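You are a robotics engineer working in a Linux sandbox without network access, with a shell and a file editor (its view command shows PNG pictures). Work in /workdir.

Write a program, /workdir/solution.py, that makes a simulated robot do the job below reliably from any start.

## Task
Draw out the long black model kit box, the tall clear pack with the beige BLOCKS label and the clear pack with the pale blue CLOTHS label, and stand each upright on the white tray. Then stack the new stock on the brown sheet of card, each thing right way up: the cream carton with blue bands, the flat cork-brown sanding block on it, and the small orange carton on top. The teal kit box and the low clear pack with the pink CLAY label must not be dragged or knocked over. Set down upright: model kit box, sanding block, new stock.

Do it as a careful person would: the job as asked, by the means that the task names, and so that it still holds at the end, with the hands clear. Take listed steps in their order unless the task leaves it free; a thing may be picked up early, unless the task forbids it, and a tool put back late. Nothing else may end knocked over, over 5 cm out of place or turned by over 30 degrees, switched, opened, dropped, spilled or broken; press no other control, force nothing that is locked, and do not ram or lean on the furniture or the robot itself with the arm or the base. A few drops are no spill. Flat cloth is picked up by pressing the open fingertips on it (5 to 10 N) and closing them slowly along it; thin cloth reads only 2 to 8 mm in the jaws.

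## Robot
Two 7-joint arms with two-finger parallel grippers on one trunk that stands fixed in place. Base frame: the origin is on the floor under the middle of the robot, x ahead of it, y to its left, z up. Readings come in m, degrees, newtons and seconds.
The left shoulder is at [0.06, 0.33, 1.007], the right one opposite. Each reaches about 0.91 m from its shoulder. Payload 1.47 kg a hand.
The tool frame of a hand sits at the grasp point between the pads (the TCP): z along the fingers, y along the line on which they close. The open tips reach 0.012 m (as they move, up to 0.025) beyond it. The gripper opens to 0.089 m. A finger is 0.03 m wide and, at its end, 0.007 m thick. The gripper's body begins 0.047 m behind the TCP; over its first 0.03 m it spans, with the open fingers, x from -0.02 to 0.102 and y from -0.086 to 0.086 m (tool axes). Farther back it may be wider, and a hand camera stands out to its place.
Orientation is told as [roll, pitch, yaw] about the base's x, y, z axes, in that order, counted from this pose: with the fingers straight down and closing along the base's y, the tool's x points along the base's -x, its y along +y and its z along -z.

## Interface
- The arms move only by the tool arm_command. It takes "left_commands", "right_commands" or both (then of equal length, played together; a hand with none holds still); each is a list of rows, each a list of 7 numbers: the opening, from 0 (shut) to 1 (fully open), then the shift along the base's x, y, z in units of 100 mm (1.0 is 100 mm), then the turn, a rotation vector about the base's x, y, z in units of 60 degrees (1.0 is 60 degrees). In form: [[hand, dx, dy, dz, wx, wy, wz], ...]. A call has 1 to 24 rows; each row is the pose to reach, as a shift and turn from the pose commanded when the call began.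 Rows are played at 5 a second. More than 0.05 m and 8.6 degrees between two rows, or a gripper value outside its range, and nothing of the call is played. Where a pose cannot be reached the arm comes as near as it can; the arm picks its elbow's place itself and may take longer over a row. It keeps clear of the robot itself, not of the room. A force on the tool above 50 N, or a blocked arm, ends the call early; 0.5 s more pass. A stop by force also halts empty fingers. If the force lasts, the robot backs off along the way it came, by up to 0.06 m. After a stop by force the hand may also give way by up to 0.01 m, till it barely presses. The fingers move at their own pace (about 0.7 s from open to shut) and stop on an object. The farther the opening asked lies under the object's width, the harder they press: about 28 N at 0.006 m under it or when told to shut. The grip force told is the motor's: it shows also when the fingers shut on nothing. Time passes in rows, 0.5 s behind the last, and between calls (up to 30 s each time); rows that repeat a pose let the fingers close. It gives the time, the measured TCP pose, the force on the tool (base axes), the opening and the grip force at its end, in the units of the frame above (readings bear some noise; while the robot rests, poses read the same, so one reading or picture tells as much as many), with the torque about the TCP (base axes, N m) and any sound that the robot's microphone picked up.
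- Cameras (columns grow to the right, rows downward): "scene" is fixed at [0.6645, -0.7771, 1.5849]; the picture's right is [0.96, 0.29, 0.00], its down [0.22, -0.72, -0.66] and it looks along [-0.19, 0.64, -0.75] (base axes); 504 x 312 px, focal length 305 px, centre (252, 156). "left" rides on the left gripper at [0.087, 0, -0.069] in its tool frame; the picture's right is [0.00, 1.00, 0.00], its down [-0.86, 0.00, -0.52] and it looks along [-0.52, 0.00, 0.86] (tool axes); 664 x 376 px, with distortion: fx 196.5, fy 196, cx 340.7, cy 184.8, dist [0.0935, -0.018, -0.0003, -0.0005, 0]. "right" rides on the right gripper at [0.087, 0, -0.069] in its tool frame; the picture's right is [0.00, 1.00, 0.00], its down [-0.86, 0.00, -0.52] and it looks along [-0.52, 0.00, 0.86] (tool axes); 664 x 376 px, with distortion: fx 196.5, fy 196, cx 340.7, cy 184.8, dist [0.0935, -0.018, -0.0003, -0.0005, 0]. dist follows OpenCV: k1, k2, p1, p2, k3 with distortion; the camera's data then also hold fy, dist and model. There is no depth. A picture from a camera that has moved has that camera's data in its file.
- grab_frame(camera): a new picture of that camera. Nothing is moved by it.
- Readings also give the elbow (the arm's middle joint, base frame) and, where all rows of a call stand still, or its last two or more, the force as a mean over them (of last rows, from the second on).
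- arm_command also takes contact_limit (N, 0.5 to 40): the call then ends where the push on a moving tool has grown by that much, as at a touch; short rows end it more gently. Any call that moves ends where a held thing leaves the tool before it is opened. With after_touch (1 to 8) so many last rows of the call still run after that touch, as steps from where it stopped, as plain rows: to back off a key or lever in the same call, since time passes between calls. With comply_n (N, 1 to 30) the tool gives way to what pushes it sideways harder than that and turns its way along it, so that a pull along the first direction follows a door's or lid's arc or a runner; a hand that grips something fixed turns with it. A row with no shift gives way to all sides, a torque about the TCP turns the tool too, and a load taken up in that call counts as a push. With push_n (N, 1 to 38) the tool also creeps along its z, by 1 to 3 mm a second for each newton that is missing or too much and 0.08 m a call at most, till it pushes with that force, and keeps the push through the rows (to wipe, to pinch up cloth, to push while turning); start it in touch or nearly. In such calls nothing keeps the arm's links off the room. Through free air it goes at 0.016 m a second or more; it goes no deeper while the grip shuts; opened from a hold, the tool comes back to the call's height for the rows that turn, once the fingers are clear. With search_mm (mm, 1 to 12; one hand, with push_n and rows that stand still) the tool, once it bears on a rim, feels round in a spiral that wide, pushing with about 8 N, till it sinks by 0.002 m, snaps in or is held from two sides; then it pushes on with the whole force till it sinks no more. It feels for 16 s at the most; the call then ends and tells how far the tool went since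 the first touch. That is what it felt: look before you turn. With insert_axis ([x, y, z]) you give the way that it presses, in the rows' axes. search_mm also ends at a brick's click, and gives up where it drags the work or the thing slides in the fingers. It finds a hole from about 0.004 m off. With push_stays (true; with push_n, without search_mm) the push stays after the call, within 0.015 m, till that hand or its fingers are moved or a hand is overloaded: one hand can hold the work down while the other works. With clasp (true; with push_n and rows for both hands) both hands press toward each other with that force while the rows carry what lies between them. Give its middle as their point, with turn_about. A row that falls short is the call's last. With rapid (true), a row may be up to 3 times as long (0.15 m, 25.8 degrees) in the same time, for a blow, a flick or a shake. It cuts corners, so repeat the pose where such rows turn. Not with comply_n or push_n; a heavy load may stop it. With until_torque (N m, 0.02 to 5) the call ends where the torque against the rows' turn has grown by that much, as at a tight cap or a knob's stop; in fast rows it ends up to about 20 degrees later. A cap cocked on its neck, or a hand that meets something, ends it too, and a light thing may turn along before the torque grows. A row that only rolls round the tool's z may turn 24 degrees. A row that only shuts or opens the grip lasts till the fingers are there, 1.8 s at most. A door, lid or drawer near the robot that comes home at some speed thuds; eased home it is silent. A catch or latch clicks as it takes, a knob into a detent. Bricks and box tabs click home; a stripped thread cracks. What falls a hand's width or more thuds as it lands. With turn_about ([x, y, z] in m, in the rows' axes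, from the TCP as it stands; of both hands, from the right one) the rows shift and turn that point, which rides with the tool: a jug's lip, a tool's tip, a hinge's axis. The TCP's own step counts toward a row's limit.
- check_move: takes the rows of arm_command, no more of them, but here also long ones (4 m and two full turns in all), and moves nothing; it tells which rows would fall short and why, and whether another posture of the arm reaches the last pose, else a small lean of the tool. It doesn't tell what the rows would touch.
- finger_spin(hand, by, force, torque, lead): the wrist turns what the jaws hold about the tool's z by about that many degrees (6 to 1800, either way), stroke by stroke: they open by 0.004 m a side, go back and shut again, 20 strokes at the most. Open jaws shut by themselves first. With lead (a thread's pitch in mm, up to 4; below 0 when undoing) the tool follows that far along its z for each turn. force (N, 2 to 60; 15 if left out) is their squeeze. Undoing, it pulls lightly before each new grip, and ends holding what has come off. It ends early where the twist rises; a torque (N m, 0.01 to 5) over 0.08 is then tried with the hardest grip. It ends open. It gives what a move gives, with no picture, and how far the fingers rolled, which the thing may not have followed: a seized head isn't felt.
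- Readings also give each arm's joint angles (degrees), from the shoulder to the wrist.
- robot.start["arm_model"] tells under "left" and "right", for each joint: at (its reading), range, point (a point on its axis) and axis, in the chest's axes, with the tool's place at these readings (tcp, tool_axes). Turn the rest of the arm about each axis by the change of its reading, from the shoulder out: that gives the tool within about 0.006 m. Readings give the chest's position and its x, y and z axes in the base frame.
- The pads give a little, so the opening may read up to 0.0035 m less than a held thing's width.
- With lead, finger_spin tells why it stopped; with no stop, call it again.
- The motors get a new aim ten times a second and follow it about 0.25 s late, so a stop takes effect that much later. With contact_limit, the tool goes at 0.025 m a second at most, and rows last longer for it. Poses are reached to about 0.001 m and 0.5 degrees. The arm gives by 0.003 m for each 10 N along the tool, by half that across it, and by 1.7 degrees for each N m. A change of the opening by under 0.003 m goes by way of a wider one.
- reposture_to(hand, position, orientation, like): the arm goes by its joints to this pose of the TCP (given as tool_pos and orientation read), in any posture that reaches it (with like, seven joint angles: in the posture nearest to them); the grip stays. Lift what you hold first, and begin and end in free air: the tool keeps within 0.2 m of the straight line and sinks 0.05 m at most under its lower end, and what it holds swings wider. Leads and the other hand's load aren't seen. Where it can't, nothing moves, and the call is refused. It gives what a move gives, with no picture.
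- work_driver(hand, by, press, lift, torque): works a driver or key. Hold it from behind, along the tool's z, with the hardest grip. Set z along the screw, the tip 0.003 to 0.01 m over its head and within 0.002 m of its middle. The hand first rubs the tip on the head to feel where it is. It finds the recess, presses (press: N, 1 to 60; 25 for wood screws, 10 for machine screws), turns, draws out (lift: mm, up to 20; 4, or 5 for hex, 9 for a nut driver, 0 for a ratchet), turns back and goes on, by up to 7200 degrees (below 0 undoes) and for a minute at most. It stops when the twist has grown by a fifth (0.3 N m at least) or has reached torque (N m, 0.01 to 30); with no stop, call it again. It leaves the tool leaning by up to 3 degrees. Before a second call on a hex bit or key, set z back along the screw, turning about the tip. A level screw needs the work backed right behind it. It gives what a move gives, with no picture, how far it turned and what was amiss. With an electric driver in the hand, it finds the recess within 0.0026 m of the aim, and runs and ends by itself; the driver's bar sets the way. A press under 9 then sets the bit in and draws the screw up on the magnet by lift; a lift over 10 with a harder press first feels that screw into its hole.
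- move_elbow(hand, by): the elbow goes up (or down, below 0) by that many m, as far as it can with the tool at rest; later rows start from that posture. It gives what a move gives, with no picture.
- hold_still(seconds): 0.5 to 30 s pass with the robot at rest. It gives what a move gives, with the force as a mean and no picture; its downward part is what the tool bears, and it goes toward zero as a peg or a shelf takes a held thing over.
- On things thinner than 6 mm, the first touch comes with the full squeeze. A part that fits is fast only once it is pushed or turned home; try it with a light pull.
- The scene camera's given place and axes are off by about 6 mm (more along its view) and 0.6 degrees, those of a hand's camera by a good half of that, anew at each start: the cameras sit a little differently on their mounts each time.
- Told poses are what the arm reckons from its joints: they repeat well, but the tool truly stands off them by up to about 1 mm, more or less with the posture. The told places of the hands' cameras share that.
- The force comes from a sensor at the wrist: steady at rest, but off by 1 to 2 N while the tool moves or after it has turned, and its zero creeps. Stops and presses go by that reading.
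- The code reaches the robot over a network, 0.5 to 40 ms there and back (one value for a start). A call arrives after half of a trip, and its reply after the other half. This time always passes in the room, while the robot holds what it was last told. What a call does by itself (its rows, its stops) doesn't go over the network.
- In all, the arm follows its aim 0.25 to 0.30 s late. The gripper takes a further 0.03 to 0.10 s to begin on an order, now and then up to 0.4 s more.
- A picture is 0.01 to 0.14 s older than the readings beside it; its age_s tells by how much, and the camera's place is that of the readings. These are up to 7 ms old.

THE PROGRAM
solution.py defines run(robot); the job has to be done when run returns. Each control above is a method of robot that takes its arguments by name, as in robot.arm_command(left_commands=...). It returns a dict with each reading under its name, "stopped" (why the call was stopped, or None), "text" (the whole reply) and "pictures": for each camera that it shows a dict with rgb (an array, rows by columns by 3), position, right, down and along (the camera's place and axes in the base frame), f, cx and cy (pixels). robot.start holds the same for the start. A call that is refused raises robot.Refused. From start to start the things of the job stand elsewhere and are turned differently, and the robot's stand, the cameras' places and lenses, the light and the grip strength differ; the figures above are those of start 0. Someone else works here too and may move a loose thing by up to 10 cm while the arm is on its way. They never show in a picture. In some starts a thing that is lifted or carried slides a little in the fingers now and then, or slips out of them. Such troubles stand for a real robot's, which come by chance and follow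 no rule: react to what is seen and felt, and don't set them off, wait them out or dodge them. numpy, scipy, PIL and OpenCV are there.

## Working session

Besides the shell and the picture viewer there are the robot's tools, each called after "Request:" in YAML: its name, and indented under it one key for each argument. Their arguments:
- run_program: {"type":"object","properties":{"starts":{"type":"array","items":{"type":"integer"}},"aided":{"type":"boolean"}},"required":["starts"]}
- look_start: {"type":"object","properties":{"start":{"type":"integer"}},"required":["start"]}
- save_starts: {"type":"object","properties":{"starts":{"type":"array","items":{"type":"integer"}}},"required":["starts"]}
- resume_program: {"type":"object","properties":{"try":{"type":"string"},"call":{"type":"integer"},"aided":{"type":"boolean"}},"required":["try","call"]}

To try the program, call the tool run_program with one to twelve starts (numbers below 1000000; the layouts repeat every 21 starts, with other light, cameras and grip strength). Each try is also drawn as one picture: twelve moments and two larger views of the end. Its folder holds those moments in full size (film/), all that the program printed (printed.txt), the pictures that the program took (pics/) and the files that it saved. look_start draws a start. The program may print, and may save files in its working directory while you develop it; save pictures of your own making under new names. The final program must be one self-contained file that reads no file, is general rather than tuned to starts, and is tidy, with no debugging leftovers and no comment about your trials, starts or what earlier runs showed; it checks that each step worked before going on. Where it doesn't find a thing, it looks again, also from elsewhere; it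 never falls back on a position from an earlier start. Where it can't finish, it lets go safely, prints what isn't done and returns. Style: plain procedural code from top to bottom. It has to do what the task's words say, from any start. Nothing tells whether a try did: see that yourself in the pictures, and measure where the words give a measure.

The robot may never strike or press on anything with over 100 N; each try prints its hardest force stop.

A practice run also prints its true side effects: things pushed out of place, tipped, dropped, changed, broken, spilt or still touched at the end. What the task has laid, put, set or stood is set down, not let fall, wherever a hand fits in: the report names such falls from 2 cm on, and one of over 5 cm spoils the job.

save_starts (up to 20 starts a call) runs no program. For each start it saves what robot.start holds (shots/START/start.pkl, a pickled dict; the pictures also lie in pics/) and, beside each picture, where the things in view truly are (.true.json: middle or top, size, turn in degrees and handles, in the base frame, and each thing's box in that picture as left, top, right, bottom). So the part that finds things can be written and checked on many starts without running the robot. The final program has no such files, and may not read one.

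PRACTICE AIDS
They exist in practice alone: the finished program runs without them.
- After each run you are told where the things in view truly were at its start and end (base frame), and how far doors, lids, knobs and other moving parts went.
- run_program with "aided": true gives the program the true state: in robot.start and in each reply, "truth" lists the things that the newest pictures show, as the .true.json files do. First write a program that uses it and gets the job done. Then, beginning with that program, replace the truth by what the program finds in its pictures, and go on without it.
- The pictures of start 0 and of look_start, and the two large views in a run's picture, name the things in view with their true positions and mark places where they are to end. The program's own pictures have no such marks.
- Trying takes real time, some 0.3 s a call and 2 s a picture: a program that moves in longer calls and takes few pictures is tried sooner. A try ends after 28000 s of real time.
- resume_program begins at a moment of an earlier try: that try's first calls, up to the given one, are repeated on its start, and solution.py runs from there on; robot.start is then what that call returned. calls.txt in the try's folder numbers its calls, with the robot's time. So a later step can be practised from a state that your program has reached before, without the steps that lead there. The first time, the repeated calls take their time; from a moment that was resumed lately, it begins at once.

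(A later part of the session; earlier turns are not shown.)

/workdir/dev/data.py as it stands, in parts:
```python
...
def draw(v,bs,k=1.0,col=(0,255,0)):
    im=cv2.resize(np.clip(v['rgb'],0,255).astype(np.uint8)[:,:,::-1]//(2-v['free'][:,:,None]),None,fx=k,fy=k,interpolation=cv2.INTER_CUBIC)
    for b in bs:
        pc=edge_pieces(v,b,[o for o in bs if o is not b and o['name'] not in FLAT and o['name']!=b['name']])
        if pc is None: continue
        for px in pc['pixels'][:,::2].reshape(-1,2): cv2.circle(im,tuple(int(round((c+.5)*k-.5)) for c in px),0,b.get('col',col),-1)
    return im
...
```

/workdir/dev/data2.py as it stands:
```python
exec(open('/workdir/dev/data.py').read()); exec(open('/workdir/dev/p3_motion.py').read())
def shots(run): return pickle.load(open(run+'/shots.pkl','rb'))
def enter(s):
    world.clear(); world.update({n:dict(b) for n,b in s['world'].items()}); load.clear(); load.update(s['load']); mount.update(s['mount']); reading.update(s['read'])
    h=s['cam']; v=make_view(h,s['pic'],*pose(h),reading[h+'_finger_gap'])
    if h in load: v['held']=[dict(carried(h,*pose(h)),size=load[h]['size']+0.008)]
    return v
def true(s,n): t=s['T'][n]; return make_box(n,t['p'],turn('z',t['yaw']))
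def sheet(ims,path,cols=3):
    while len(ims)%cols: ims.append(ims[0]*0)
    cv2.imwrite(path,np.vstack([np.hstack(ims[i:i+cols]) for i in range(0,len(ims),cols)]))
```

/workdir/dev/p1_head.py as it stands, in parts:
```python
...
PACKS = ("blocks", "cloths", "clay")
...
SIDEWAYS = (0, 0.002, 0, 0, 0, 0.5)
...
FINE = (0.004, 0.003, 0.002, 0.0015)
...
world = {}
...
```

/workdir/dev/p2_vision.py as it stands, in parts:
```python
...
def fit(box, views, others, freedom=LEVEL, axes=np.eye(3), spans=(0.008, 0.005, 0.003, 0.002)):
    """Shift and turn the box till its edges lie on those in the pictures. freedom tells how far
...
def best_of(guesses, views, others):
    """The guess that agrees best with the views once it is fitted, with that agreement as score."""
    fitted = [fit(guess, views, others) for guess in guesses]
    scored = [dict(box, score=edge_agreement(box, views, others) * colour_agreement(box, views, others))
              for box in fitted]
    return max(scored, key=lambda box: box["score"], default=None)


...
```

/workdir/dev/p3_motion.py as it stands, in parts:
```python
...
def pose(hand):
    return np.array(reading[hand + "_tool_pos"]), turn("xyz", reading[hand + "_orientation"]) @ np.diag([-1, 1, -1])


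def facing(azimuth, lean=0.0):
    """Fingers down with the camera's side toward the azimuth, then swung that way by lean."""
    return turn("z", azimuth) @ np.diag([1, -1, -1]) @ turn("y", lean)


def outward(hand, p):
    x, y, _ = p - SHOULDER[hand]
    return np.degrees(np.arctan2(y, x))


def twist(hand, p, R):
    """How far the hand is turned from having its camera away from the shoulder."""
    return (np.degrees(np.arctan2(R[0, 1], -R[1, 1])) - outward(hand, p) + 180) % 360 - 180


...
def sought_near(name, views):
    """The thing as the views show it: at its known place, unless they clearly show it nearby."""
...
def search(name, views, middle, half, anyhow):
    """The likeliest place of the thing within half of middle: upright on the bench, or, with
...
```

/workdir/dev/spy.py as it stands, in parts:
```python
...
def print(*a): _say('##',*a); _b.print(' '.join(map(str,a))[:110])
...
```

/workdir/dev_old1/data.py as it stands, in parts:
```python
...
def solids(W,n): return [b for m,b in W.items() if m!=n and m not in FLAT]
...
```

Request:
run_program:
  starts: [63,64,65,66,67,68,70,71,72,73,74,75]
  aided: true

```text
start 63: the program ran to its end; ended at 296 s after 161 calls; force stops 0; side effects: none; picture: runs/011_start63/film.png
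truly, at the start (base frame, m): model kit box middle [0.52, -0.028, 0.892], turned -90.0 degrees; drying tray middle [0.56, -0.361, 0.806], turned 0.0 degrees; sanding block pack middle [0.505, -0.096, 0.859], turned -90.0 degrees; cloth pack middle [0.515, -0.156, 0.844], turned -90.0 degrees; putty box middle [0.465, 0.347, 0.838], turned 14.0 degrees; cardboard sheet middle [0.55, -0.05, 0.802], turned 0.0 degrees; sanding block middle [0.605, 0.182, 0.815], turned 66.0 degrees; sanding sponge pack middle [0.493, 0.492, 0.822], turned -123.0 degrees; model kit box middle [0.58, 0.055, 0.894], turned -90.0 degrees; clay pack middle [0.52, -0.215, 0.823], turned 0.0 degrees
truly, at the end (base frame, m): model kit box middle [0.559, -0.423, 0.892], turned -90.0 degrees; drying tray middle [0.56, -0.361, 0.806], turned 0.0 degrees; sanding block pack middle [0.63, -0.287, 0.859], turned -90.0 degrees; cloth pack middle [0.49, -0.288, 0.844], turned -90.0 degrees; putty box middle [0.516, -0.087, 0.842], turned 0.0 degrees; cardboard sheet middle [0.55, -0.05, 0.802], turned 0.0 degrees; sanding block middle [0.516, -0.088, 0.895], turned 0.0 degrees; sanding sponge pack middle [0.516, -0.087, 0.932], turned -90.0 degrees; model kit box middle [0.58, 0.055, 0.894], turned -90.0 degrees; clay pack middle [0.52, -0.215, 0.823], turned 0.0 degrees; support raft middle [0.45, -0.6, 0.812], turned -90.0 degrees; printed hull middle [0.55, -0.65, 0.815], turned -90.0 degrees
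truly, parts that move: curing chamber door turns from 0 (shut) to 115 (open) degrees: 0 at the start, 0 to 0 on the way, 0 at the end
Looking again: the cream carton is not where it was
The job is done.
EV cream~54mm@grasp cream | calls 161 real 670

start 64: the program ran to its end; ended at 347 s after 184 calls; force stops 0; side effects: none; picture: runs/011_start64/film.png
truly, at the start (base frame, m): model kit box middle [0.52, 0.022, 0.892], turned -90.0 degrees; drying tray middle [0.56, -0.311, 0.806], turned 0.0 degrees; sanding block pack middle [0.484, -0.08, 0.859], turned 71.0 degrees; cloth pack middle [0.612, -0.083, 0.844], turned 0.0 degrees; putty box middle [0.545, 0.29, 0.838], turned -89.0 degrees; cardboard sheet middle [0.55, 0.0, 0.802], turned 0.0 degrees; sanding block middle [0.643, 0.267, 0.815], turned -88.0 degrees; sanding sponge pack middle [0.506, 0.495, 0.822], turned 168.0 degrees; model kit box middle [0.58, 0.105, 0.894], turned -90.0 degrees; clay pack middle [0.52, -0.166, 0.823], turned 0.0 degrees; cockpit print middle [0.79, -0.03, 0.918], turned -90.0 degrees; loaded build plate middle [0.79, 0.0, 0.856], turned -90.0 degrees; turret print middle [0.79, 0.032, 0.921], turned -90.0 degrees
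truly, at the end (base frame, m): model kit box middle [0.558, -0.376, 0.892], turned -89.0 degrees; drying tray middle [0.56, -0.311, 0.806], turned 0.0 degrees; sanding block pack middle [0.629, -0.242, 0.859], turned 90.0 degrees; cloth pack middle [0.49, -0.262, 0.844], turned 0.0 degrees; putty box middle [0.515, -0.039, 0.842], turned 0.0 degrees; cardboard sheet middle [0.55, 0.0, 0.802], turned 0.0 degrees; sanding block middle [0.515, -0.039, 0.895], turned 0.0 degrees; sanding sponge pack middle [0.515, -0.038, 0.932], turned 90.0 degrees; model kit box middle [0.58, 0.105, 0.894], turned -90.0 degrees; clay pack middle [0.52, -0.166, 0.823], turned 0.0 degrees; support raft middle [0.45, -0.55, 0.812], turned -90.0 degrees; printed hull middle [0.55, -0.6, 0.815], turned -90.0 degrees
truly, parts that move: curing chamber door turns from 0 (shut) to 115 (open) degrees: 0 at the start, 0 to 0 on the way, 0 at the end; kitchen scale tare button slides from 0 (shut) to 2 (open) mm: -0 at the start, -0 to -0 on the way, -0 at the end
Looking again: the CLOTHS pack slipped out of the fingers
Looking again: the sanding block slipped out of the fingers
Looking again: stopped in row 1 (left hand): the held thing left the tool; the commanded pose is now the measu
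The job is done.
EV thud@131 | calls 184 real 734

start 65: the program ran to its end; ended at 315 s after 175 calls; force stops 0; side effects: none; picture: runs/011_start65/film.png
truly, at the start (base frame, m): model kit box middle [0.47, -0.028, 0.892], turned -90.0 degrees; drying tray middle [0.51, -0.361, 0.806], turned 0.0 degrees; sanding block pack middle [0.455, -0.096, 0.859], turned -90.0 degrees; cloth pack middle [0.465, -0.156, 0.844], turned -90.0 degrees; putty box middle [0.532, 0.433, 0.838], turned -67.0 degrees; cardboard sheet middle [0.5, -0.05, 0.802], turned 0.0 degrees; sanding block middle [0.544, 0.175, 0.815], turned 8.0 degrees; sanding sponge pack middle [0.42, 0.235, 0.822], turned 29.0 degrees; model kit box middle [0.53, 0.055, 0.894], turned -90.0 degrees; clay pack middle [0.47, -0.215, 0.823], turned 0.0 degrees; cockpit print middle [0.74, -0.08, 0.918], turned -90.0 degrees; turret print middle [0.74, -0.018, 0.921], turned -90.0 degrees; loaded build plate middle [0.74, -0.05, 0.856], turned -90.0 degrees
truly, at the end (base frame, m): model kit box middle [0.51, -0.426, 0.892], turned -90.0 degrees; drying tray middle [0.51, -0.361, 0.806], turned 0.0 degrees; sanding block pack middle [0.581, -0.291, 0.859], turned -90.0 degrees; cloth pack middle [0.439, -0.291, 0.844], turned -90.0 degrees; putty box middle [0.468, -0.089, 0.842], turned 0.0 degrees; cardboard sheet middle [0.5, -0.05, 0.802], turned 0.0 degrees; sanding block middle [0.466, -0.088, 0.895], turned 0.0 degrees; sanding sponge pack middle [0.467, -0.089, 0.932], turned 90.0 degrees; model kit box middle [0.53, 0.055, 0.894], turned -90.0 degrees; clay pack middle [0.47, -0.216, 0.823], turned 0.0 degrees; support raft middle [0.4, -0.6, 0.812],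 turned -90.0 degrees; printed hull middle [0.5, -0.65, 0.815], turned -90.0 degrees; printed cockpit middle [0.67, 0.42, 0.812], turned -90.0 degrees; printed collar middle [0.67, 0.51, 0.813], turned -50.0 degrees
truly, parts that move: curing chamber door turns from 0 (shut) to 115 (open) degrees: 0 at the start, 0 to 0 on the way, 0 at the end
Looking again: the card is not where it was
The job is done.
EV cork~28mm@slide_clear cork | calls 175 real 701

start 66: the program ran to its end; ended at 282 s after 151 calls; force stops 0; side effects: none; picture: runs/011_start66/film.png
truly, at the start (base frame, m): model kit box middle [0.52, 0.022, 0.892], turned -90.0 degrees; drying tray middle [0.56, -0.311, 0.806], turned 0.0 degrees; sanding block pack middle [0.505, -0.046, 0.859], turned -90.0 degrees; cloth pack middle [0.515, -0.106, 0.844], turned -90.0 degrees; putty box middle [0.572, 0.265, 0.838], turned -22.0 degrees; cardboard sheet middle [0.55, 0.0, 0.802], turned 0.0 degrees; sanding block middle [0.627, 0.402, 0.815], turned 80.0 degrees; sanding sponge pack middle [0.441, 0.385, 0.822], turned 34.0 degrees; model kit box middle [0.58, 0.105, 0.894], turned -90.0 degrees; clay pack middle [0.52, -0.165, 0.823], turned 0.0 degrees; cockpit print middle [0.79, -0.03, 0.918], turned -90.0 degrees; loaded build plate middle [0.79, 0.0, 0.856], turned -90.0 degrees; turret print middle [0.79, 0.032, 0.921], turned -90.0 degrees; printed cockpit middle [0.77, 0.21, 0.814], turned -70.0 degrees; printed turret middle [0.77, 0.29, 0.817], turned -70.0 degrees; steel parts tray middle [0.77, 0.25, 0.81], turned -88.0 degrees
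truly, at the end (base frame, m): model kit box middle [0.56, -0.375, 0.892], turned -91.0 degrees; drying tray middle [0.56, -0.311, 0.806], turned 0.0 degrees; sanding block pack middle [0.63, -0.242, 0.859], turned -90.0 degrees; cloth pack middle [0.49, -0.239, 0.844], turned -90.0 degrees; putty box middle [0.514, -0.039, 0.842], turned 0.0 degrees; cardboard sheet middle [0.55, 0.0, 0.802], turned 0.0 degrees; sanding block middle [0.515, -0.04, 0.895], turned 0.0 degrees; sanding sponge pack middle [0.512, -0.039, 0.932], turned 90.0 degrees; model kit box middle [0.58, 0.105, 0.894], turned -90.0 degrees; clay pack middle [0.52, -0.165, 0.823], turned 0.0 degrees; support raft middle [0.45, -0.55, 0.812], turned -90.0 degrees; printed hull middle [0.55, -0.6, 0.815], turned -90.0 degrees
truly, parts that move: curing chamber door turns from 0 (shut) to 115 (open) degrees: 0 at the start, 0 to 0 on the way, 0 at the end
The job is done.
EV | calls 151 real 682

start 67: the program ran to its end; ended at 288 s after 152 calls; force stops 0; side effects: none; picture: runs/011_start67/film.png
truly, at the start (base frame, m): model kit box middle [0.47, 0.022, 0.892], turned -90.0 degrees; drying tray middle [0.51, -0.311, 0.806], turned 0.0 degrees; sanding block pack middle [0.455, -0.046, 0.859], turned -90.0 degrees; cloth pack middle [0.577, -0.08, 0.844], turned -84.0 degrees; putty box middle [0.54, 0.23, 0.838], turned 161.0 degrees; cardboard sheet middle [0.5, 0.0, 0.802], turned 0.0 degrees; sanding block middle [0.557, 0.406, 0.815], turned 49.0 degrees; sanding sponge pack middle [0.483, 0.572, 0.822], turned 176.0 degrees; model kit box middle [0.53, 0.105, 0.894], turned -90.0 degrees; clay pack middle [0.47, -0.164, 0.823], turned 1.0 degrees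; cockpit print middle [0.74, -0.03, 0.918], turned -90.0 degrees; turret print middle [0.74, 0.032, 0.921], turned -90.0 degrees; loaded build plate middle [0.74, 0.0, 0.856], turned -90.0 degrees; printed turret middle [0.72, 0.29, 0.817], turned -70.0 degrees; printed cockpit middle [0.72, 0.21, 0.814], turned -70.0 degrees; steel parts tray middle [0.72, 0.25, 0.81], turned -88.0 degrees
truly, at the end (base frame, m): model kit box middle [0.509, -0.376, 0.892], turned -90.0 degrees; drying tray middle [0.51, -0.311, 0.806], turned 0.0 degrees; sanding block pack middle [0.58, -0.243, 0.859], turned -90.0 degrees; cloth pack middle [0.441, -0.264, 0.844], turned 0.0 degrees; putty box middle [0.464, -0.04, 0.842], turned 180.0 degrees; cardboard sheet middle [0.5, 0.0, 0.802], turned 0.0 degrees; sanding block middle [0.465, -0.04, 0.895], turned 0.0 degrees; sanding sponge pack middle [0.469, -0.04, 0.932], turned 90.0 degrees; model kit box middle [0.53, 0.105, 0.894], turned -90.0 degrees; clay pack middle [0.47, -0.164, 0.823], turned 1.0 degrees; support raft middle [0.4, -0.55, 0.812], turned -90.0 degrees; printed hull middle [0.5, -0.6, 0.815], turned -90.0 degrees; printed cockpit middle [0.67, 0.47, 0.812], turned -90.0 degrees; masking tape middle [0.64, -0.575, 0.809], turned -90.0 degrees
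truly, parts that move: curing chamber door turns from 0 (shut) to 115 (open) degrees: 0 at the start, 0 to 0 on the way, 0 at the end
The job is done.
EV | calls 152 real 673

start 68: the program ran to its end; ended at 305 s after 171 calls; force stops 0; side effects: none; picture: runs/011_start68/film.png
truly, at the start (base frame, m): model kit box middle [0.47, -0.028, 0.892], turned -90.0 degrees; drying tray middle [0.51, -0.361, 0.806], turned 0.0 degrees; sanding block pack middle [0.455, -0.096, 0.859], turned -90.0 degrees; cloth pack middle [0.465, -0.156, 0.844], turned -90.0 degrees; putty box middle [0.463, 0.446, 0.838], turned 45.0 degrees; cardboard sheet middle [0.5, -0.05, 0.802], turned 0.0 degrees; sanding block middle [0.576, 0.336, 0.815], turned 1.0 degrees; sanding sponge pack middle [0.465, 0.218, 0.822], turned 11.0 degrees; model kit box middle [0.53, 0.055, 0.894], turned -90.0 degrees; clay pack middle [0.47, -0.215, 0.823], turned 0.0 degrees; cockpit print middle [0.74, -0.08, 0.918], turned -90.0 degrees; turret print middle [0.74, -0.018, 0.921], turned -90.0 degrees; loaded build plate middle [0.74, -0.05, 0.856], turned -90.0 degrees
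truly, at the end (base frame, m): model kit box middle [0.51, -0.423, 0.892], turned -90.0 degrees; drying tray middle [0.511, -0.361, 0.806], turned 0.0 degrees; sanding block pack middle [0.58, -0.289, 0.859], turned -90.0 degrees; cloth pack middle [0.44, -0.289, 0.844], turned -90.0 degrees; putty box middle [0.467, -0.091, 0.842], turned 0.0 degrees; cardboard sheet middle [0.5, -0.05, 0.802], turned 0.0 degrees; sanding block middle [0.465, -0.091, 0.895], turned 0.0 degrees; sanding sponge pack middle [0.464, -0.09, 0.932], turned 90.0 degrees; model kit box middle [0.53, 0.055, 0.894], turned -90.0 degrees; clay pack middle [0.47, -0.215, 0.823], turned 0.0 degrees; support raft middle [0.4, -0.6, 0.812], turned -90.0 degrees; printed hull middle [0.5, -0.65, 0.815], turned -90.0 degrees; printed cockpit middle [0.67, 0.42, 0.812], turned -90.0 degrees; printed collar middle [0.67, 0.51, 0.813], turned -50.0 degrees
truly, parts that move: curing chamber door turns from 0 (shut) to 115 (open) degrees: 0 at the start, 0 to 0 on the way, 0 at the end
Looking again: the sanding block slipped out of the fingers
The job is done.
EV slide:blocks:7 slide:cream:17 thud@119 slide:cork:-230 | calls 171 real 701

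start 70: the program ran to its end; ended at 283 s after 154 calls; force stops 0; side effects: none; picture: runs/011_start70/film.png
truly, at the start (base frame, m): model kit box middle [0.57, -0.028, 0.892], turned -90.0 degrees; drying tray middle [0.61, -0.361, 0.806], turned 0.0 degrees; sanding block pack middle [0.692, -0.155, 0.859], turned -134.0 degrees; cloth pack middle [0.565, -0.156, 0.844], turned -90.0 degrees; putty box middle [0.48, 0.214, 0.838], turned 87.0 degrees; cardboard sheet middle [0.6, -0.05, 0.802], turned 0.0 degrees; sanding block middle [0.618, 0.207, 0.815], turned 167.0 degrees; sanding sponge pack middle [0.564, 0.465, 0.822], turned 70.0 degrees; model kit box middle [0.63, 0.055, 0.894], turned -90.0 degrees; clay pack middle [0.57, -0.216, 0.823], turned 0.0 degrees
truly, at the end (base frame, m): model kit box middle [0.609, -0.421, 0.892], turned -90.0 degrees; drying tray middle [0.61, -0.361, 0.806], turned 0.0 degrees; sanding block pack middle [0.683, -0.286, 0.859], turned -89.0 degrees; cloth pack middle [0.54, -0.287, 0.844], turned -90.0 degrees; putty box middle [0.569, -0.087, 0.842], turned 0.0 degrees; cardboard sheet middle [0.6, -0.05, 0.802], turned 0.0 degrees; sanding block middle [0.569, -0.088, 0.895], turned -180.0 degrees; sanding sponge pack middle [0.57, -0.088, 0.932], turned 90.0 degrees; model kit box middle [0.63, 0.055, 0.894], turned -90.0 degrees; clay pack middle [0.57, -0.216, 0.823], turned 0.0 degrees; support raft middle [0.5, -0.6, 0.812], turned -90.0 degrees; printed hull middle [0.6, -0.65, 0.815], turned -90.0 degrees
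truly, parts that move: curing chamber door turns from 0 (shut) to 115 (open) degrees: 0 at the start, 0 to 0 on the way, 0 at the end; kitchen scale tare button slides from 0 (shut) to 2 (open) mm: -0 at the start, -0 to -0 on the way, -0 at the end
The job is done.
EV slide:cream:6 | calls 154 real 644

start 71: the program ran to its end; ended at 317 s after 171 calls; force stops 0; side effects: none; picture: runs/011_start71/film.png
truly, at the start (base frame, m): model kit box middle [0.47, -0.028, 0.892], turned -90.0 degrees; drying tray middle [0.51, -0.361, 0.806], turned 0.0 degrees; sanding block pack middle [0.455, -0.096, 0.859], turned -90.0 degrees; cloth pack middle [0.465, -0.156, 0.844], turned -90.0 degrees; putty box middle [0.377, 0.21, 0.838], turned -95.0 degrees; cardboard sheet middle [0.5, -0.05, 0.802], turned 0.0 degrees; sanding block middle [0.554, 0.189, 0.815], turned -10.0 degrees; sanding sponge pack middle [0.432, 0.406, 0.822], turned 25.0 degrees; model kit box middle [0.53, 0.055, 0.894], turned -90.0 degrees; clay pack middle [0.47, -0.215, 0.823], turned 0.0 degrees; turret print middle [0.74, -0.018, 0.921], turned -90.0 degrees; printed cockpit middle [0.72, 0.16, 0.814], turned -70.0 degrees; steel parts tray middle [0.72, 0.2, 0.81], turned -88.0 degrees; printed turret middle [0.72, 0.24, 0.817], turned -70.0 degrees; loaded build plate middle [0.74, -0.05, 0.856], turned -90.0 degrees; cockpit print middle [0.74, -0.08, 0.918], turned -90.0 degrees
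truly, at the end (base frame, m): model kit box middle [0.509, -0.422, 0.892], turned -90.0 degrees; drying tray middle [0.51, -0.361, 0.806], turned 0.0 degrees; sanding block pack middle [0.581, -0.287, 0.859], turned -90.0 degrees; cloth pack middle [0.44, -0.287, 0.844], turned -90.0 degrees; putty box middle [0.467, -0.089, 0.842], turned -180.0 degrees; cardboard sheet middle [0.5, -0.05, 0.802], turned 0.0 degrees; sanding block middle [0.467, -0.09, 0.895], turned 0.0 degrees; sanding sponge pack middle [0.466, -0.09, 0.932], turned 90.0 degrees; model kit box middle [0.53, 0.055, 0.894], turned -90.0 degrees; clay pack middle [0.47, -0.215, 0.823], turned 0.0 degrees; support raft middle [0.4, -0.6, 0.812], turned -90.0 degrees; printed hull middle [0.5, -0.65, 0.815], turned -90.0 degrees
truly, parts that move: curing chamber door turns from 0 (shut) to 115 (open) degrees: 0 at the start, 0 to 0 on the way, 0 at the end; kitchen scale tare button slides from 0 (shut) to 2 (open) mm: -0 at the start, -0 to -0 on the way, -0 at the end
Looking again: the card is not where it was
Looking again: the cream carton is not where it was
The job is done.
EV cream~57mm@grasp cream cream~13mm@review | calls 171 real 731

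start 72: the program ran to its end; ended at 308 s after 169 calls; force stops 0; side effects: none; picture: runs/011_start72/film.png
truly, at the start (base frame, m): model kit box middle [0.52, -0.028, 0.892], turned -90.0 degrees; drying tray middle [0.56, -0.361, 0.806], turned 0.0 degrees; sanding block pack middle [0.505, -0.096, 0.859], turned -90.0 degrees; cloth pack middle [0.515, -0.156, 0.844], turned -90.0 degrees; putty box middle [0.461, 0.197, 0.838], turned -40.0 degrees; cardboard sheet middle [0.55, -0.05, 0.802], turned 0.0 degrees; sanding block middle [0.628, 0.191, 0.815], turned 98.0 degrees; sanding sponge pack middle [0.514, 0.403, 0.822], turned 123.0 degrees; model kit box middle [0.58, 0.055, 0.894], turned -90.0 degrees; clay pack middle [0.52, -0.215, 0.823], turned 0.0 degrees
truly, at the end (base frame, m): model kit box middle [0.56, -0.426, 0.892], turned -90.0 degrees; drying tray middle [0.56, -0.361, 0.806], turned 0.0 degrees; sanding block pack middle [0.629, -0.291, 0.859], turned -90.0 degrees; cloth pack middle [0.49, -0.29, 0.844], turned -90.0 degrees; putty box middle [0.516, -0.088, 0.842], turned 0.0 degrees; cardboard sheet middle [0.55, -0.05, 0.802], turned 0.0 degrees; sanding block middle [0.518, -0.089, 0.895], turned 0.0 degrees; sanding sponge pack middle [0.516, -0.088, 0.932], turned 89.0 degrees; model kit box middle [0.58, 0.055, 0.894], turned -90.0 degrees; clay pack middle [0.52, -0.218, 0.823], turned 0.0 degrees; support raft middle [0.45, -0.6, 0.812], turned -90.0 degrees; printed hull middle [0.55, -0.65, 0.815], turned -90.0 degrees
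truly, parts that move: curing chamber door turns from 0 (shut) to 115 (open) degrees: 0 at the start, 0 to 0 on the way, 0 at the end
Looking again: the orange carton slipped out of the fingers
The job is done.
EV slide:black:6 slide:cream:6 slide:cork:10 slide:orange:-162 | calls 169 real 687

start 73: the program ran to its end; ended at 300 s after 160 calls; force stops 0; side effects: none; picture: runs/011_start73/film.png
truly, at the start (base frame, m): model kit box middle [0.47, 0.022, 0.892], turned -90.0 degrees; drying tray middle [0.51, -0.311, 0.806], turned 0.0 degrees; sanding block pack middle [0.455, -0.046, 0.859], turned -90.0 degrees; cloth pack middle [0.465, -0.106, 0.844], turned -90.0 degrees; putty box middle [0.437, 0.28, 0.838], turned -58.0 degrees; cardboard sheet middle [0.5, 0.0, 0.802], turned 0.0 degrees; sanding block middle [0.558, 0.241, 0.815], turned -84.0 degrees; sanding sponge pack middle [0.463, 0.434, 0.822], turned -33.0 degrees; model kit box middle [0.53, 0.105, 0.894], turned -90.0 degrees; clay pack middle [0.47, -0.165, 0.823], turned 0.0 degrees; cockpit print middle [0.74, -0.03, 0.918], turned -90.0 degrees
truly, at the end (base frame, m): model kit box middle [0.508, -0.373, 0.892], turned -90.0 degrees; drying tray middle [0.51, -0.311, 0.806], turned 0.0 degrees; sanding block pack middle [0.58, -0.239, 0.859], turned -90.0 degrees; cloth pack middle [0.44, -0.238, 0.844], turned -90.0 degrees; putty box middle [0.467, -0.037, 0.842], turned 0.0 degrees; cardboard sheet middle [0.5, 0.0, 0.802], turned 0.0 degrees; sanding block middle [0.463, -0.038, 0.895], turned 180.0 degrees; sanding sponge pack middle [0.464, -0.037, 0.932], turned -90.0 degrees; model kit box middle [0.53, 0.105, 0.894], turned -90.0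 degrees; clay pack middle [0.47, -0.165, 0.823], turned 0.0 degrees; support raft middle [0.4, -0.55, 0.812], turned -90.0 degrees; printed hull middle [0.5, -0.6, 0.815], turned -90.0 degrees; printed cockpit middle [0.67, 0.47, 0.812], turned -90.0 degrees; masking tape middle [0.64, -0.575, 0.809], turned -90.0 degrees
truly, parts that move: curing chamber door turns from 0 (shut) to 115 (open) degrees: 0 at the start, 0 to 0 on the way, 0 at the end; kitchen scale tare button slides from 0 (shut) to 2 (open) mm: -0 at the start, -0 to -0 on the way, -0 at the end
Looking again: the card is not where it was
The job is done.
EV | calls 160 real 732

start 74: the program ran to its end; ended at 286 s after 153 calls; force stops 0; side effects: none; picture: runs/011_start74/film.png
truly, at the start (base frame, m): model kit box middle [0.57, -0.028, 0.892], turned -90.0 degrees; drying tray middle [0.61, -0.361, 0.806], turned 0.0 degrees; sanding block pack middle [0.555, -0.096, 0.859], turned -90.0 degrees; cloth pack middle [0.565, -0.156, 0.844], turned -90.0 degrees; putty box middle [0.537, 0.184, 0.838], turned 11.0 degrees; cardboard sheet middle [0.6, -0.05, 0.802], turned 0.0 degrees; sanding block middle [0.684, 0.274, 0.815], turned 67.0 degrees; sanding sponge pack middle [0.59, 0.469, 0.822], turned 121.0 degrees; model kit box middle [0.63, 0.055, 0.894], turned -90.0 degrees; clay pack middle [0.57, -0.215, 0.823], turned 0.0 degrees
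truly, at the end (base frame, m): model kit box middle [0.61, -0.423, 0.892], turned -89.0 degrees; drying tray middle [0.61, -0.361, 0.806], turned 0.0 degrees; sanding block pack middle [0.68, -0.29, 0.859], turned -90.0 degrees; cloth pack middle [0.54, -0.29, 0.844], turned -90.0 degrees; putty box middle [0.565, -0.087, 0.842], turned 0.0 degrees; cardboard sheet middle [0.6, -0.05, 0.802], turned 0.0 degrees; sanding block middle [0.567, -0.088, 0.895], turned 0.0 degrees; sanding sponge pack middle [0.565, -0.087, 0.932], turned 90.0 degrees; model kit box middle [0.63, 0.055, 0.894], turned -90.0 degrees; clay pack middle [0.57, -0.215, 0.823], turned 0.0 degrees; support raft middle [0.5, -0.6, 0.812], turned -90.0 degrees; printed hull middle [0.6, -0.65, 0.815], turned -90.0 degrees
truly, parts that move: curing chamber door turns from 0 (shut) to 115 (open) degrees: 0 at the start, 0 to 0 on the way, 0 at the end
The job is done.
EV slide:cork:8 | calls 153 real 683

start 75: the program ran to its end; ended at 281 s after 150 calls; force stops 0; side effects: none; picture: runs/011_start75/film.png
truly, at the start (base frame, m): model kit box middle [0.52, 0.022, 0.892], turned -90.0 degrees; drying tray middle [0.56, -0.311, 0.806], turned 0.0 degrees; sanding block pack middle [0.505, -0.046, 0.859], turned -90.0 degrees; cloth pack middle [0.515, -0.106, 0.844], turned -90.0 degrees; putty box middle [0.492, 0.284, 0.838], turned 175.0 degrees; cardboard sheet middle [0.55, 0.0, 0.802], turned 0.0 degrees; sanding block middle [0.624, 0.375, 0.815], turned 125.0 degrees; sanding sponge pack middle [0.504, 0.447, 0.822], turned 37.0 degrees; model kit box middle [0.58, 0.105, 0.894], turned -90.0 degrees; clay pack middle [0.52, -0.165, 0.823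], turned 0.0 degrees
truly, at the end (base frame, m): model kit box middle [0.558, -0.376, 0.892], turned -90.0 degrees; drying tray middle [0.56, -0.311, 0.806], turned 0.0 degrees; sanding block pack middle [0.63, -0.241, 0.859], turned -90.0 degrees; cloth pack middle [0.489, -0.241, 0.844], turned -90.0 degrees; putty box middle [0.514, -0.04, 0.842], turned 180.0 degrees; cardboard sheet middle [0.55, 0.0, 0.802], turned 0.0 degrees; sanding block middle [0.514, -0.04, 0.895], turned -180.0 degrees; sanding sponge pack middle [0.513, -0.039, 0.932], turned 90.0 degrees; model kit box middle [0.58, 0.105, 0.894], turned -90.0 degrees; clay pack middle [0.52, -0.165, 0.823], turned 0.0 degrees; support raft middle [0.45, -0.55, 0.812], turned -90.0 degrees; printed hull middle [0.55, -0.6, 0.815], turned -90.0 degrees
truly, parts that move: curing chamber door turns from 0 (shut) to 115 (open) degrees: 0 at the start, 0 to 0 on the way, 0 at the end
The job is done.
EV | calls 150 real 675
```

```bash
cd /workdir && grep -n -B12 -A3 "T clay" runs/011_start72/log.txt | cut -c1-190 | head -50; echo ======; grep -n -B14 -A8 "cream carton is not where" runs/011_start71/log.txt | cut -c1-190
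```

```text
142-    69 142.9 r [0.5141, -0.1564, 1.0602] [0.1, 0.1, 180.0] F [0.1, 0.1, 0.1] [-0.02, 0.02, -0.01] g 0.0796 0.0 
143-    70 144.5 r [0.5155, -0.1566, 0.9389] [-0.1, -0.3, 179.9] F [0.3, 0.0, 0.2] [-0.02, 0.05, -0.01] g 0.0796 0.1 
144-    71 shot 19 right
145-      V sought_near cloths cloths 0.64 [-2, -1, 0] -0.9
146-      V sought_near clay clay 0.58 [-1, -3, -3] -2.4
147-      V sought_near tray tray 0.27 [0, -2, 1] -0.0
148-      V sought_near card card 0.64 [0, -2, 0] -0.4
149-    72 148.6 r [0.5143, -0.1603, 0.9189] [-0.2, -0.1, 180.0] F [0.0, -0.3, 0.2] [0.04, 0.01, 0.0] g 0.0796 0.1 
150-    73 152.0 r [0.5145, -0.1597, 0.8684] [-0.2, -0.1, 180.0] F [0.1, 0.3, -0.1] [-0.05, 0.0, 0.01] g 0.0796 0.0 
151-    74 shot 20 right
152-      V best_shifted cloths 0.56 [-1, -3, 0] -0.5
153-    75 153.3 r [0.5148, -0.16, 0.8689] [0.2, 0.2, 180.0] F [0.1, 0.1, -0.2] [-0.03, -0.01, 0.02] g 0.06 10.6 
154:      T clay [0.52, -0.218, 0.823] 0.0 6
155-    76 154.3 r [0.5146, -0.1597, 0.8689] [0.3, 0.2, -179.9] F [0.3, 0.1, 0.1] [-0.01, -0.01, 0.0] g 0.06 16.6 
156-      P [0.49, -0.291, 0.844] [1.0, 0.0, 0.0] load ([-0.0, 0.0, 25.0], [0.0, 0.0, -1.0])
157- put_down tray
======
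210-      V sought_near tray tray 0.32 [0, 2, 1] 0.3
211-      V sought_near card card 0.33 [1, 1, 0] -0.0
212-      V sought_near cloths cloths 0.7 [-1, 2, 0] -0.2
213-advance cream
214-    96 188.5 r [0.4399, -0.2871, 1.0595] [-0.1, -0.1, -179.5] F [0.1, 0.3, -0.1] [-0.03, 0.01, 0.02] g 0.0796 0.1 
215-    97 190.7 r [0.3502, -0.5004, 1.1305] [0.0, -0.3, -180.0] F [0.2, 0.2, -0.2] [0.0, 0.03, 0.0] g 0.0796 0.1 
216-      G cream ([0.0, 0.0, 0.004], [0.0, 0.0, -1.0], 0.089, np.float64(0.07))
217- grasp cream
218-    98 194.1 l [0.3747, 0.2095, 1.0601] [-0.1, 0.1, -95.1] F [1.7, -1.6, -1.0] [0.22, 0.25, -0.02] g 0.0889 0.0 
219-    99 195.7 l [0.3746, 0.2098, 0.9312] [0.0, 0.1, -94.7] F [1.4, -2.0, -0.9] [0.27, 0.21, -0.01] g 0.0889 0.0 
220-      T cream [0.429, 0.187, 0.838] -94.0 0
221-    100 shot 29 left
222-      V sought_near teal teal 0.48 [-5, 10, 1] -4.5
223-      V sought_near cream cream 0.85 [-4, -1, 0] -0.3
224:## Looking again: the cream carton is not where it was
225- review
226-    101 198.4 l [0.3743, 0.2095, 1.0605] [0.0, 0.1, -94.7] F [1.6, -1.8, -1.2] [0.24, 0.25, -0.03] g 0.0889 0.1 
227-      T cream [0.442, 0.182, 0.838] -94.0 0
228-    102 203.2 l [0.3565, 0.3789, 1.0696] [0.0, 17.9, 139.0] F [2.2, -2.2, -1.0] [0.24, 0.27, -0.02] g 0.0889 0.1 
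229-    103 shot 30 left
230-    104 205.7 l [0.3409, 0.2232, 1.0695] [-0.2, 17.8, 158.9] F [2.3, -2.4, -1.0] [0.29, 0.28, 0.04] g 0.0889 0.0 
231-    105 shot 31 left
232-    106 207.4 l [0.2476, 0.0964, 1.0702] [0.3, 18.2, 179.4] F [2.6, -2.3, -0.8] [0.29, 0.31, 0.08] g 0.0889 0.0 
```

```bash
cd /workdir && grep -n -B5 -A5 "sanding block slipped" runs/011_start64/log.txt | cut -c1-190; for s in 011_start65 011_start71 011_start73 010_start61; do grep -B8 "card is not where" runs/$s/log.txt | grep -E "shot|card|grasp|put_down" | cut -c1-150; done; grep -h "T clay\|T teal\|T tray\|T card" runs/01*/log.txt
```

```text
271-    129 256.9 l [0.6435, 0.2675, 0.828] [0.0, -0.1, 92.5] F [-0.3, 0.5, 0.5] [-0.08, 0.01, 0.01] g 0.0619 3.8 
272-    130 258.6 l [0.6434, 0.2676, 0.8282] [0.1, -0.1, 92.5] F [-0.1, 0.3, 0.2] [-0.05, -0.01, 0.0] g 0.0619 15.9 
273-      P [0.515, -0.038, 0.895] [1.0, 0.0, 0.0] load ([1.0, -0.0, 13.0], [0.0, 0.0, -1.0])
274- put_down cream
275-    131 261.3 l [0.6429, 0.2673, 1.0587] [-0.2, 0.0, 92.4] F [-0.1, 0.2, 0.2] [-0.02, -0.01, 0.0] g 0.0565 0.0  ('heard', 'thud')
276:## Looking again: the sanding block slipped out of the fingers
277- review
278-    132 262.1 l [0.6424, 0.268, 1.0575] [-0.1, -0.1, 92.7] F [0.2, 0.6, 0.6] [-0.07, 0.02, 0.01] g 0.0565 0.0 stopped in row 1 (left hand): the held thing left the tool; the commanded p
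279-## Looking again: stopped in row 1 (left hand): the held thing left the tool; the commanded pose is now the measured one
280- review
281-    133 265.0 l [0.5784, 0.4248, 1.0708] [-0.2, 18.3, 153.7] F [-0.2, -0.6, -0.2] [0.09, -0.03, 0.03] g 0.0565 0.0 
    80 shot 22 right
      V sought_near card card 0.78 [-71, 11, 0] -90.0
## Looking again: the card is not where it was
    80 shot 22 right
      V sought_near card card 0.92 [-72, 14, 0] -89.8
## Looking again: the card is not where it was
    79 shot 22 right
      V sought_near card card 0.79 [-74, 13, 0] 89.8
## Looking again: the card is not where it was
    79 shot 21 right
      V sought_near card card 0.77 [-74, 9, 0] 89.8
## Looking again: the card is not where it was
      T clay [0.52, -0.218, 0.823] 0.0 6
```

```bash
cd /workdir && cat dev/data.py && cat > dev/tlat.py <<'E'
exec(open('/workdir/dev/data2.py').read())
import glob,collections
res=collections.defaultdict(list)
for run in sorted(glob.glob('runs/01*')):
    S=shots(run); prev=None
    for i,s in enumerate(S):
        tag=s['tag'].split('/')[-1]
        if tag.startswith('grasp') and prev!=tag and s['T']:
            n=tag.split()[1]; v=enter(s); t=true(s,n); h=s['cam']; p,R=pose(h)
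            if np.linalg.norm(t['p']-world[n]['p'])>0.015: prev=tag; continue
            level=facing(outward(h,p)+twist(h,p,R))
            b=fit(world[n],[v],solids(n),SIDEWAYS,level,FINE)
            yaw=lambda b:(np.degrees(np.arctan2(b['R'][1,0],b['R'][0,0]))-s['T'][n]['yaw']+90)%180-90
            res[n].append(((world[n]['p']-t['p'])@level[:,1]*1000,(b['p']-t['p'])@level[:,1]*1000,yaw(world[n]),yaw(b)))
        prev=tag
np.set_printoptions(precision=1,suppress=True,linewidth=200)
for n,r in res.items():
    r=np.array(r); print(n,len(r),'mean',r.mean(0),'rms',np.sqrt((r**2).mean(0)),'max',np.abs(r).max(0))
    if n in PACKS: print(r[:,:2].T)
E
python dev/tlat.py
```

```text
import pickle,glob,sys,time
import numpy as np
exec(open('/workdir/dev/p1_head.py').read()); exec(open('/workdir/dev/p2_vision.py').read())
mount.update(left=np.zeros(6),right=np.zeros(6))
NAMES={'drying tray':'tray','sanding block pack':'blocks','cloth pack':'cloths','putty box':'cream','cardboard sheet':'card','sanding block':'cork','sanding sponge pack':'orange','clay pack':'clay'}
def boxes(truth):
    W={}
    for t in truth or []:
        n=NAMES.get(t['name'])
        if t['name']=='model kit box': n='black' if 'size' not in t or abs(min(t['size'])-0.076)<0.003 else 'teal'
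        if not n or 'size' not in t: continue
        R=turn('z',t['yaw']+(90 if n in('black','teal','blocks','cloths','orange') else 0))
        if n=='clay': R=turn('x',t['tilt'])@R
        W[n]=make_box(n,t['centre'],R); W[n]['tilt']=t['tilt']
    return W
def toview(s):
    h=s['cam']; r=s['read']
    R=turn('xyz',r[h+'_orientation'])@np.diag([-1.,1,-1])
    v=make_view(h,s['pic'],np.array(r[h+'_tool_pos']),R,r[h+'_finger_gap']); v['tag']=s['tag']; v['tool']=(np.array(r[h+'_tool_pos']),R)
    return v
def loadrun(run):
    S=pickle.load(open(run+'/shots.pkl','rb')); W={}
    for s in S[:8]: W.update(boxes(s['truth']))
    for s in S:
        W.update(boxes(s['truth'])); s['W']=dict(W)
    return S
def err(b,t):
    a=np.degrees(np.arctan2(b['R'][1,0],b['R'][0,0])-np.arctan2(t['R'][1,0],t['R'][0,0]))
    return np.r_[(b['p']-t['p'])*1000,(a+90)%180-90]
def sol(W,n): return [b for m,b in W.items() if m!=n and m not in FLAT]
def draw(v,bs,k=1.0,col=(0,255,0)):
    im=cv2.resize(np.clip(v['rgb'],0,255).astype(np.uint8)[:,:,::-1]//(2-v['free'][:,:,None]),None,fx=k,fy=k,interpolation=cv2.INTER_CUBIC)
    for b in bs:
        pc=edge_pieces(v,b,[o for o in bs if o is not b and o['name'] not in FLAT and o['name']!=b['name']])
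        if pc is None: continue
        for px in pc['pixels'][:,::2].reshape(-1,2): cv2.circle(im,tuple(int(round((c+.5)*k-.5)) for c in px),0,b.get('col',col),-1)
    return im
np.set_printoptions(precision=2,suppress=True,linewidth=160)
black 30 mean [-0.4 -0.1  0.1  0.1] rms [1.7 1.6 0.4 0.4] max [3.8 2.7 1.1 1. ]
blocks 18 mean [-0.8  0.  -0.1 -0.1] rms [1.7 1.2 0.6 0.5] max [3.2 2.  1.2 1.2]
[[-0.9 -0.8 -0.7  0.9  0.3  0.1 -3.2  1.9  0.7 -1.3  0.6 -2.2 -2.6 -2.6 -2.2 -2.7 -0.3  1.2]
 [-0.3 -0.3  0.7  1.   1.  -0.3 -2.   1.3  1.5 -0.   1.5 -1.8 -1.8 -1.8  0.8 -1.2  0.5  1.2]]
cloths 19 mean [-0.6 -0.1 -0.1 -0.1] rms [1.6 1.4 0.4 0.4] max [3.2 2.6 1.1 1. ]
[[-0.1 -1.4 -0.1  1.2 -0.8 -0.5 -3.2  1.4  1.2  0.7 -1.2  1.7 -1.7 -2.7 -2.6 -2.3 -2.3  0.   0.3]
 [ 0.7 -0.4  0.2  1.5 -0.1 -1.  -2.5  1.8  1.5  0.5 -0.2  1.9 -1.9 -1.8 -2.6  0.8 -1.6  0.9  1.2]]
cream 19 mean [ 0.1  0.4 -0.1 -0.1] rms [1.  1.1 0.3 0.3] max [1.9 2.  0.7 0.7]
cork 20 mean [0.2 0.5 0.1 0.1] rms [1.2 1.3 0.3 0.3] max [3.4 3.3 0.5 0.5]
orange 20 mean [0.2 0.7 0.  0. ] rms [1.4 1.3 0.3 0.3] max [3.9 3.9 0.6 0.5]
```

```bash
cd /workdir && cat > dev/tflat.py <<'E'
exec(open('/workdir/dev/data2.py').read())
ims=[]
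for run,i in (('runs/011_start71',22),('runs/011_start65',22)):
    s=shots(run)[i]; v=enter(s); b=sought_near('card',[v]); print(s['tag'],b['score'],best_of([world['card']],[v],solids())['score'])
    ims.append(draw(v,[dict(b,col=(0,0,255)),world['card']]+solids(),1.3))
sheet(ims,'v/flat.png',2)
E
python dev/tflat.py
```

```text
advance cloths/put_down tray 0.9193727093292648 0.6503180683291521
advance cloths/put_down tray 0.7774562974169456 0.6480924069665535
```

View /workdir/v/flat.png

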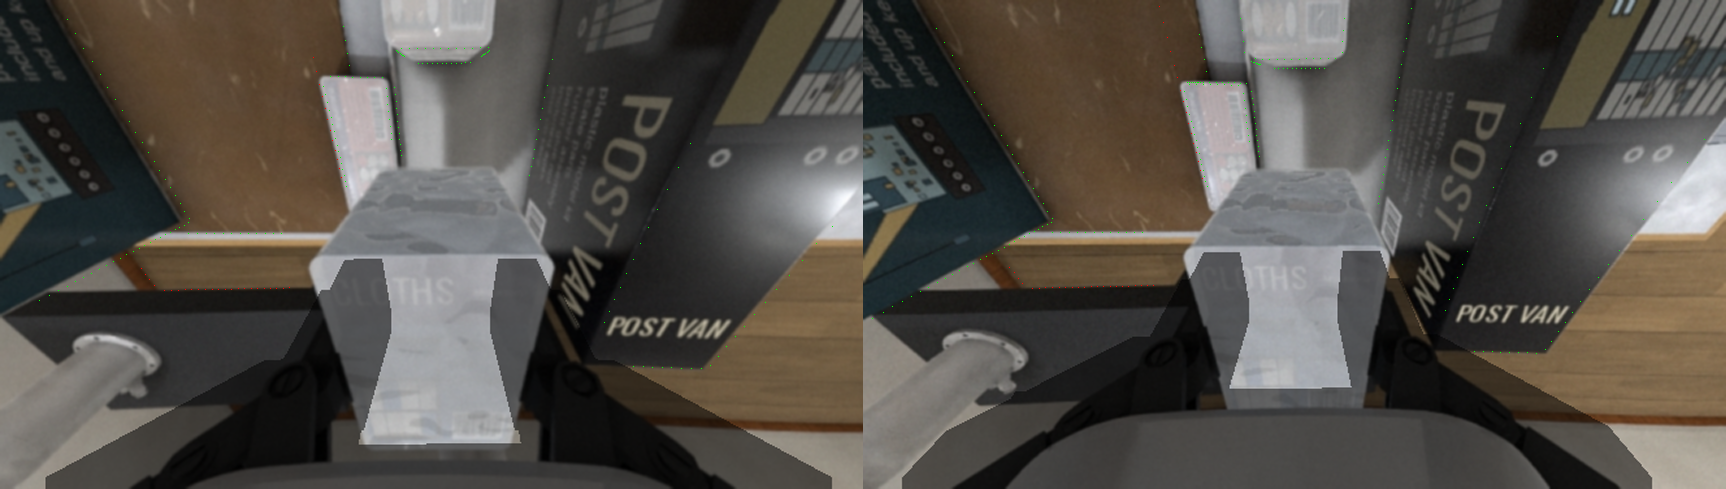

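```bash
cd /workdir && cat > dev/tscores.py <<'E'
import glob,re,collections,sys,numpy as np
res=collections.defaultdict(list)
for f in sorted(glob.glob(sys.argv[1]+'/log.txt')):
    ctx='survey'
    for l in open(f):
        w=l.split()
        if w[0] in('review','grasp','put_down','release','slide_clear'): ctx=w[0]+(' '+w[1] if w[0]=='put_down' and len(w)>1 else '')
        if w[:2]==['V','sought_near'] and w[2] in('card','tray'):
            e=eval(l[l.index('['):l.index(']')+1]); res[ctx,w[2]].append((float(w[4]),np.hypot(*e[:2])))
for k,r in sorted(res.items()):
    r=np.array(r); print(k,len(r),np.percentile(r[:,0],[0,10,50,90]).round(2),'err>8:',r[r[:,1]>8].round(2).tolist()[:8])
E
python dev/tscores.py 'runs/01*'
```

```text
('grasp', 'card') 44 [0.24 0.31 0.38 0.86] err>8: []
('grasp', 'tray') 19 [0.17 0.27 0.29 0.56] err>8: []
('put_down card', 'card') 18 [0.31 0.31 0.32 0.64] err>8: []
('put_down card', 'tray') 18 [0.   0.24 0.28 0.57] err>8: []
('put_down cream', 'card') 18 [0.31 0.32 0.32 0.64] err>8: []
('put_down tray', 'card') 39 [0.32 0.65 0.79 0.98] err>8: [[0.77, 74.55], [0.78, 71.85], [0.92, 73.35], [0.79, 75.13]]
('put_down tray', 'tray') 40 [0.16 0.21 0.36 0.55] err>8: []
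('release', 'card') 51 [0.   0.31 0.33 0.97] err>8: []
('release', 'tray') 54 [0.08 0.16 0.56 0.8 ] err>8: []
('review', 'card') 28 [0.71 0.92 0.96 0.97] err>8: []
('review', 'tray') 23 [0.64 0.67 0.73 0.79] err>8: []
```

```bash
cd /workdir && cat > dev/tslides.py <<'E'
import glob,re,sys
for f in sorted(glob.glob(sys.argv[1]+'/log.txt')):
    out=[];cur=None
    for l in open(f):
        w=l.split()
        if w[0]=='put_down': cur=[];out.append(cur)
        if w[0]=='release' or w[0]=='draw_out': cur=None
        if cur is not None and 'inhand' in l:
            m=re.search(r'inhand (\[.*?\]) est (\[.*?\])',l); a,b=eval(m[1]),eval(m[2])
            if not cur: cur+=[w[1],int(b[2]),'|']
            cur.append(int(a[2]))
    s=[' '.join(map(str,c)) for c in out if c and max(c[3:]+[c[1]])-min(c[3:]+[c[1]])>4]
    if s: print(f[5:-8],'; '.join(s))
E
python dev/tslides.py 'runs/01*'; grep -B3 "slipped out" runs/01*/log.txt | grep -v "P \[\|put_down\| T " | cut -c1-200
```

```text
010_start14 cork 14 | 14 20 26 25; orange 8 | 9 237
010_start19 cream 4 | 50 50 50 51 49
010_start42 black 53 | 52 53 59 59 57; blocks 55 | 54 61 61 60; orange 9 | 9 13 13 14 14
010_start61 orange 8 | 8 14 14 14
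011_start64 cloths 9 | 164
011_start68 blocks 55 | 55 58 65 65; cream 4 | 21 21 21 21 21; cork 13 | 13 244
011_start70 cream 4 | 5 11 11 11; cork 13 | 18 18 18 18
011_start72 black 53 | 53 59 59 59; cream 4 | 10 11 11 11 11; cork 14 | 24 24 24 24 24; orange 8 | 170
011_start74 cork 13 | 12 20 21 21
runs/010_start14/log.txt-    147 272.3 l [0.6648, 0.6274, 1.0604] [-9.4, 7.9, 156.9] F [0.6, 0.0, -0.1] [0.01, 0.09, 0.01] g 0.0521 0.1 stopped in row 5 (left hand): the held thing left the tool; the 
runs/010_start14/log.txt:## Looking again: the orange carton slipped out of the fingers
--
runs/010_start61/log.txt-    105 202.9 l [0.4798, 0.5309, 0.968] [-0.1, 0.7, -173.0] F [-0.3, 0.3, 0.5] [-0.01, -0.01, 0.0] g 0.0651 0.0 stopped in row 7 (left hand): the held thing left the tool; the
runs/010_start61/log.txt:## Looking again: the cream carton slipped out of the fingers
--
runs/011_start64/log.txt-    78 160.8 r [0.6143, -0.0842, 1.008] [0.0, -0.1, -90.7] F [0.0, 0.1, -0.5] [-0.01, 0.0, 0.0] g 0.0552 0.1 stopped in row 8 (right hand): the held thing left the tool; the c
runs/011_start64/log.txt:## Looking again: the CLOTHS pack slipped out of the fingers
--
runs/011_start64/log.txt-    131 261.3 l [0.6429, 0.2673, 1.0587] [-0.2, 0.0, 92.4] F [-0.1, 0.2, 0.2] [-0.02, -0.01, 0.0] g 0.0565 0.0  ('heard', 'thud')
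runs/011_start64/log.txt:## Looking again: the sanding block slipped out of the fingers
--
runs/011_start68/log.txt-      V best_shifted cork 0.8 [-1, -1, 1] -0.6
runs/011_start68/log.txt-    119 227.3 l [0.5391, 0.1919, 1.0589] [0.0, 0.1, -179.2] F [-0.2, -2.5, -0.4] [0.28, 0.01, -0.02] g 0.0567 0.1 stopped in row 8 (left hand): the held thing left the tool; t
runs/011_start68/log.txt:## Looking again: the sanding block slipped out of the fingers
--
runs/011_start72/log.txt-    135 257.2 l [0.5155, 0.4019, 0.992] [0.2, 0.7, -146.5] F [-0.5, 0.3, 1.2] [-0.05, -0.08, -0.01] g 0.052 0.2 stopped in row 9 (left hand): the held thing left the tool; the
runs/011_start72/log.txt:## Looking again: the orange carton slipped out of the fingers
```

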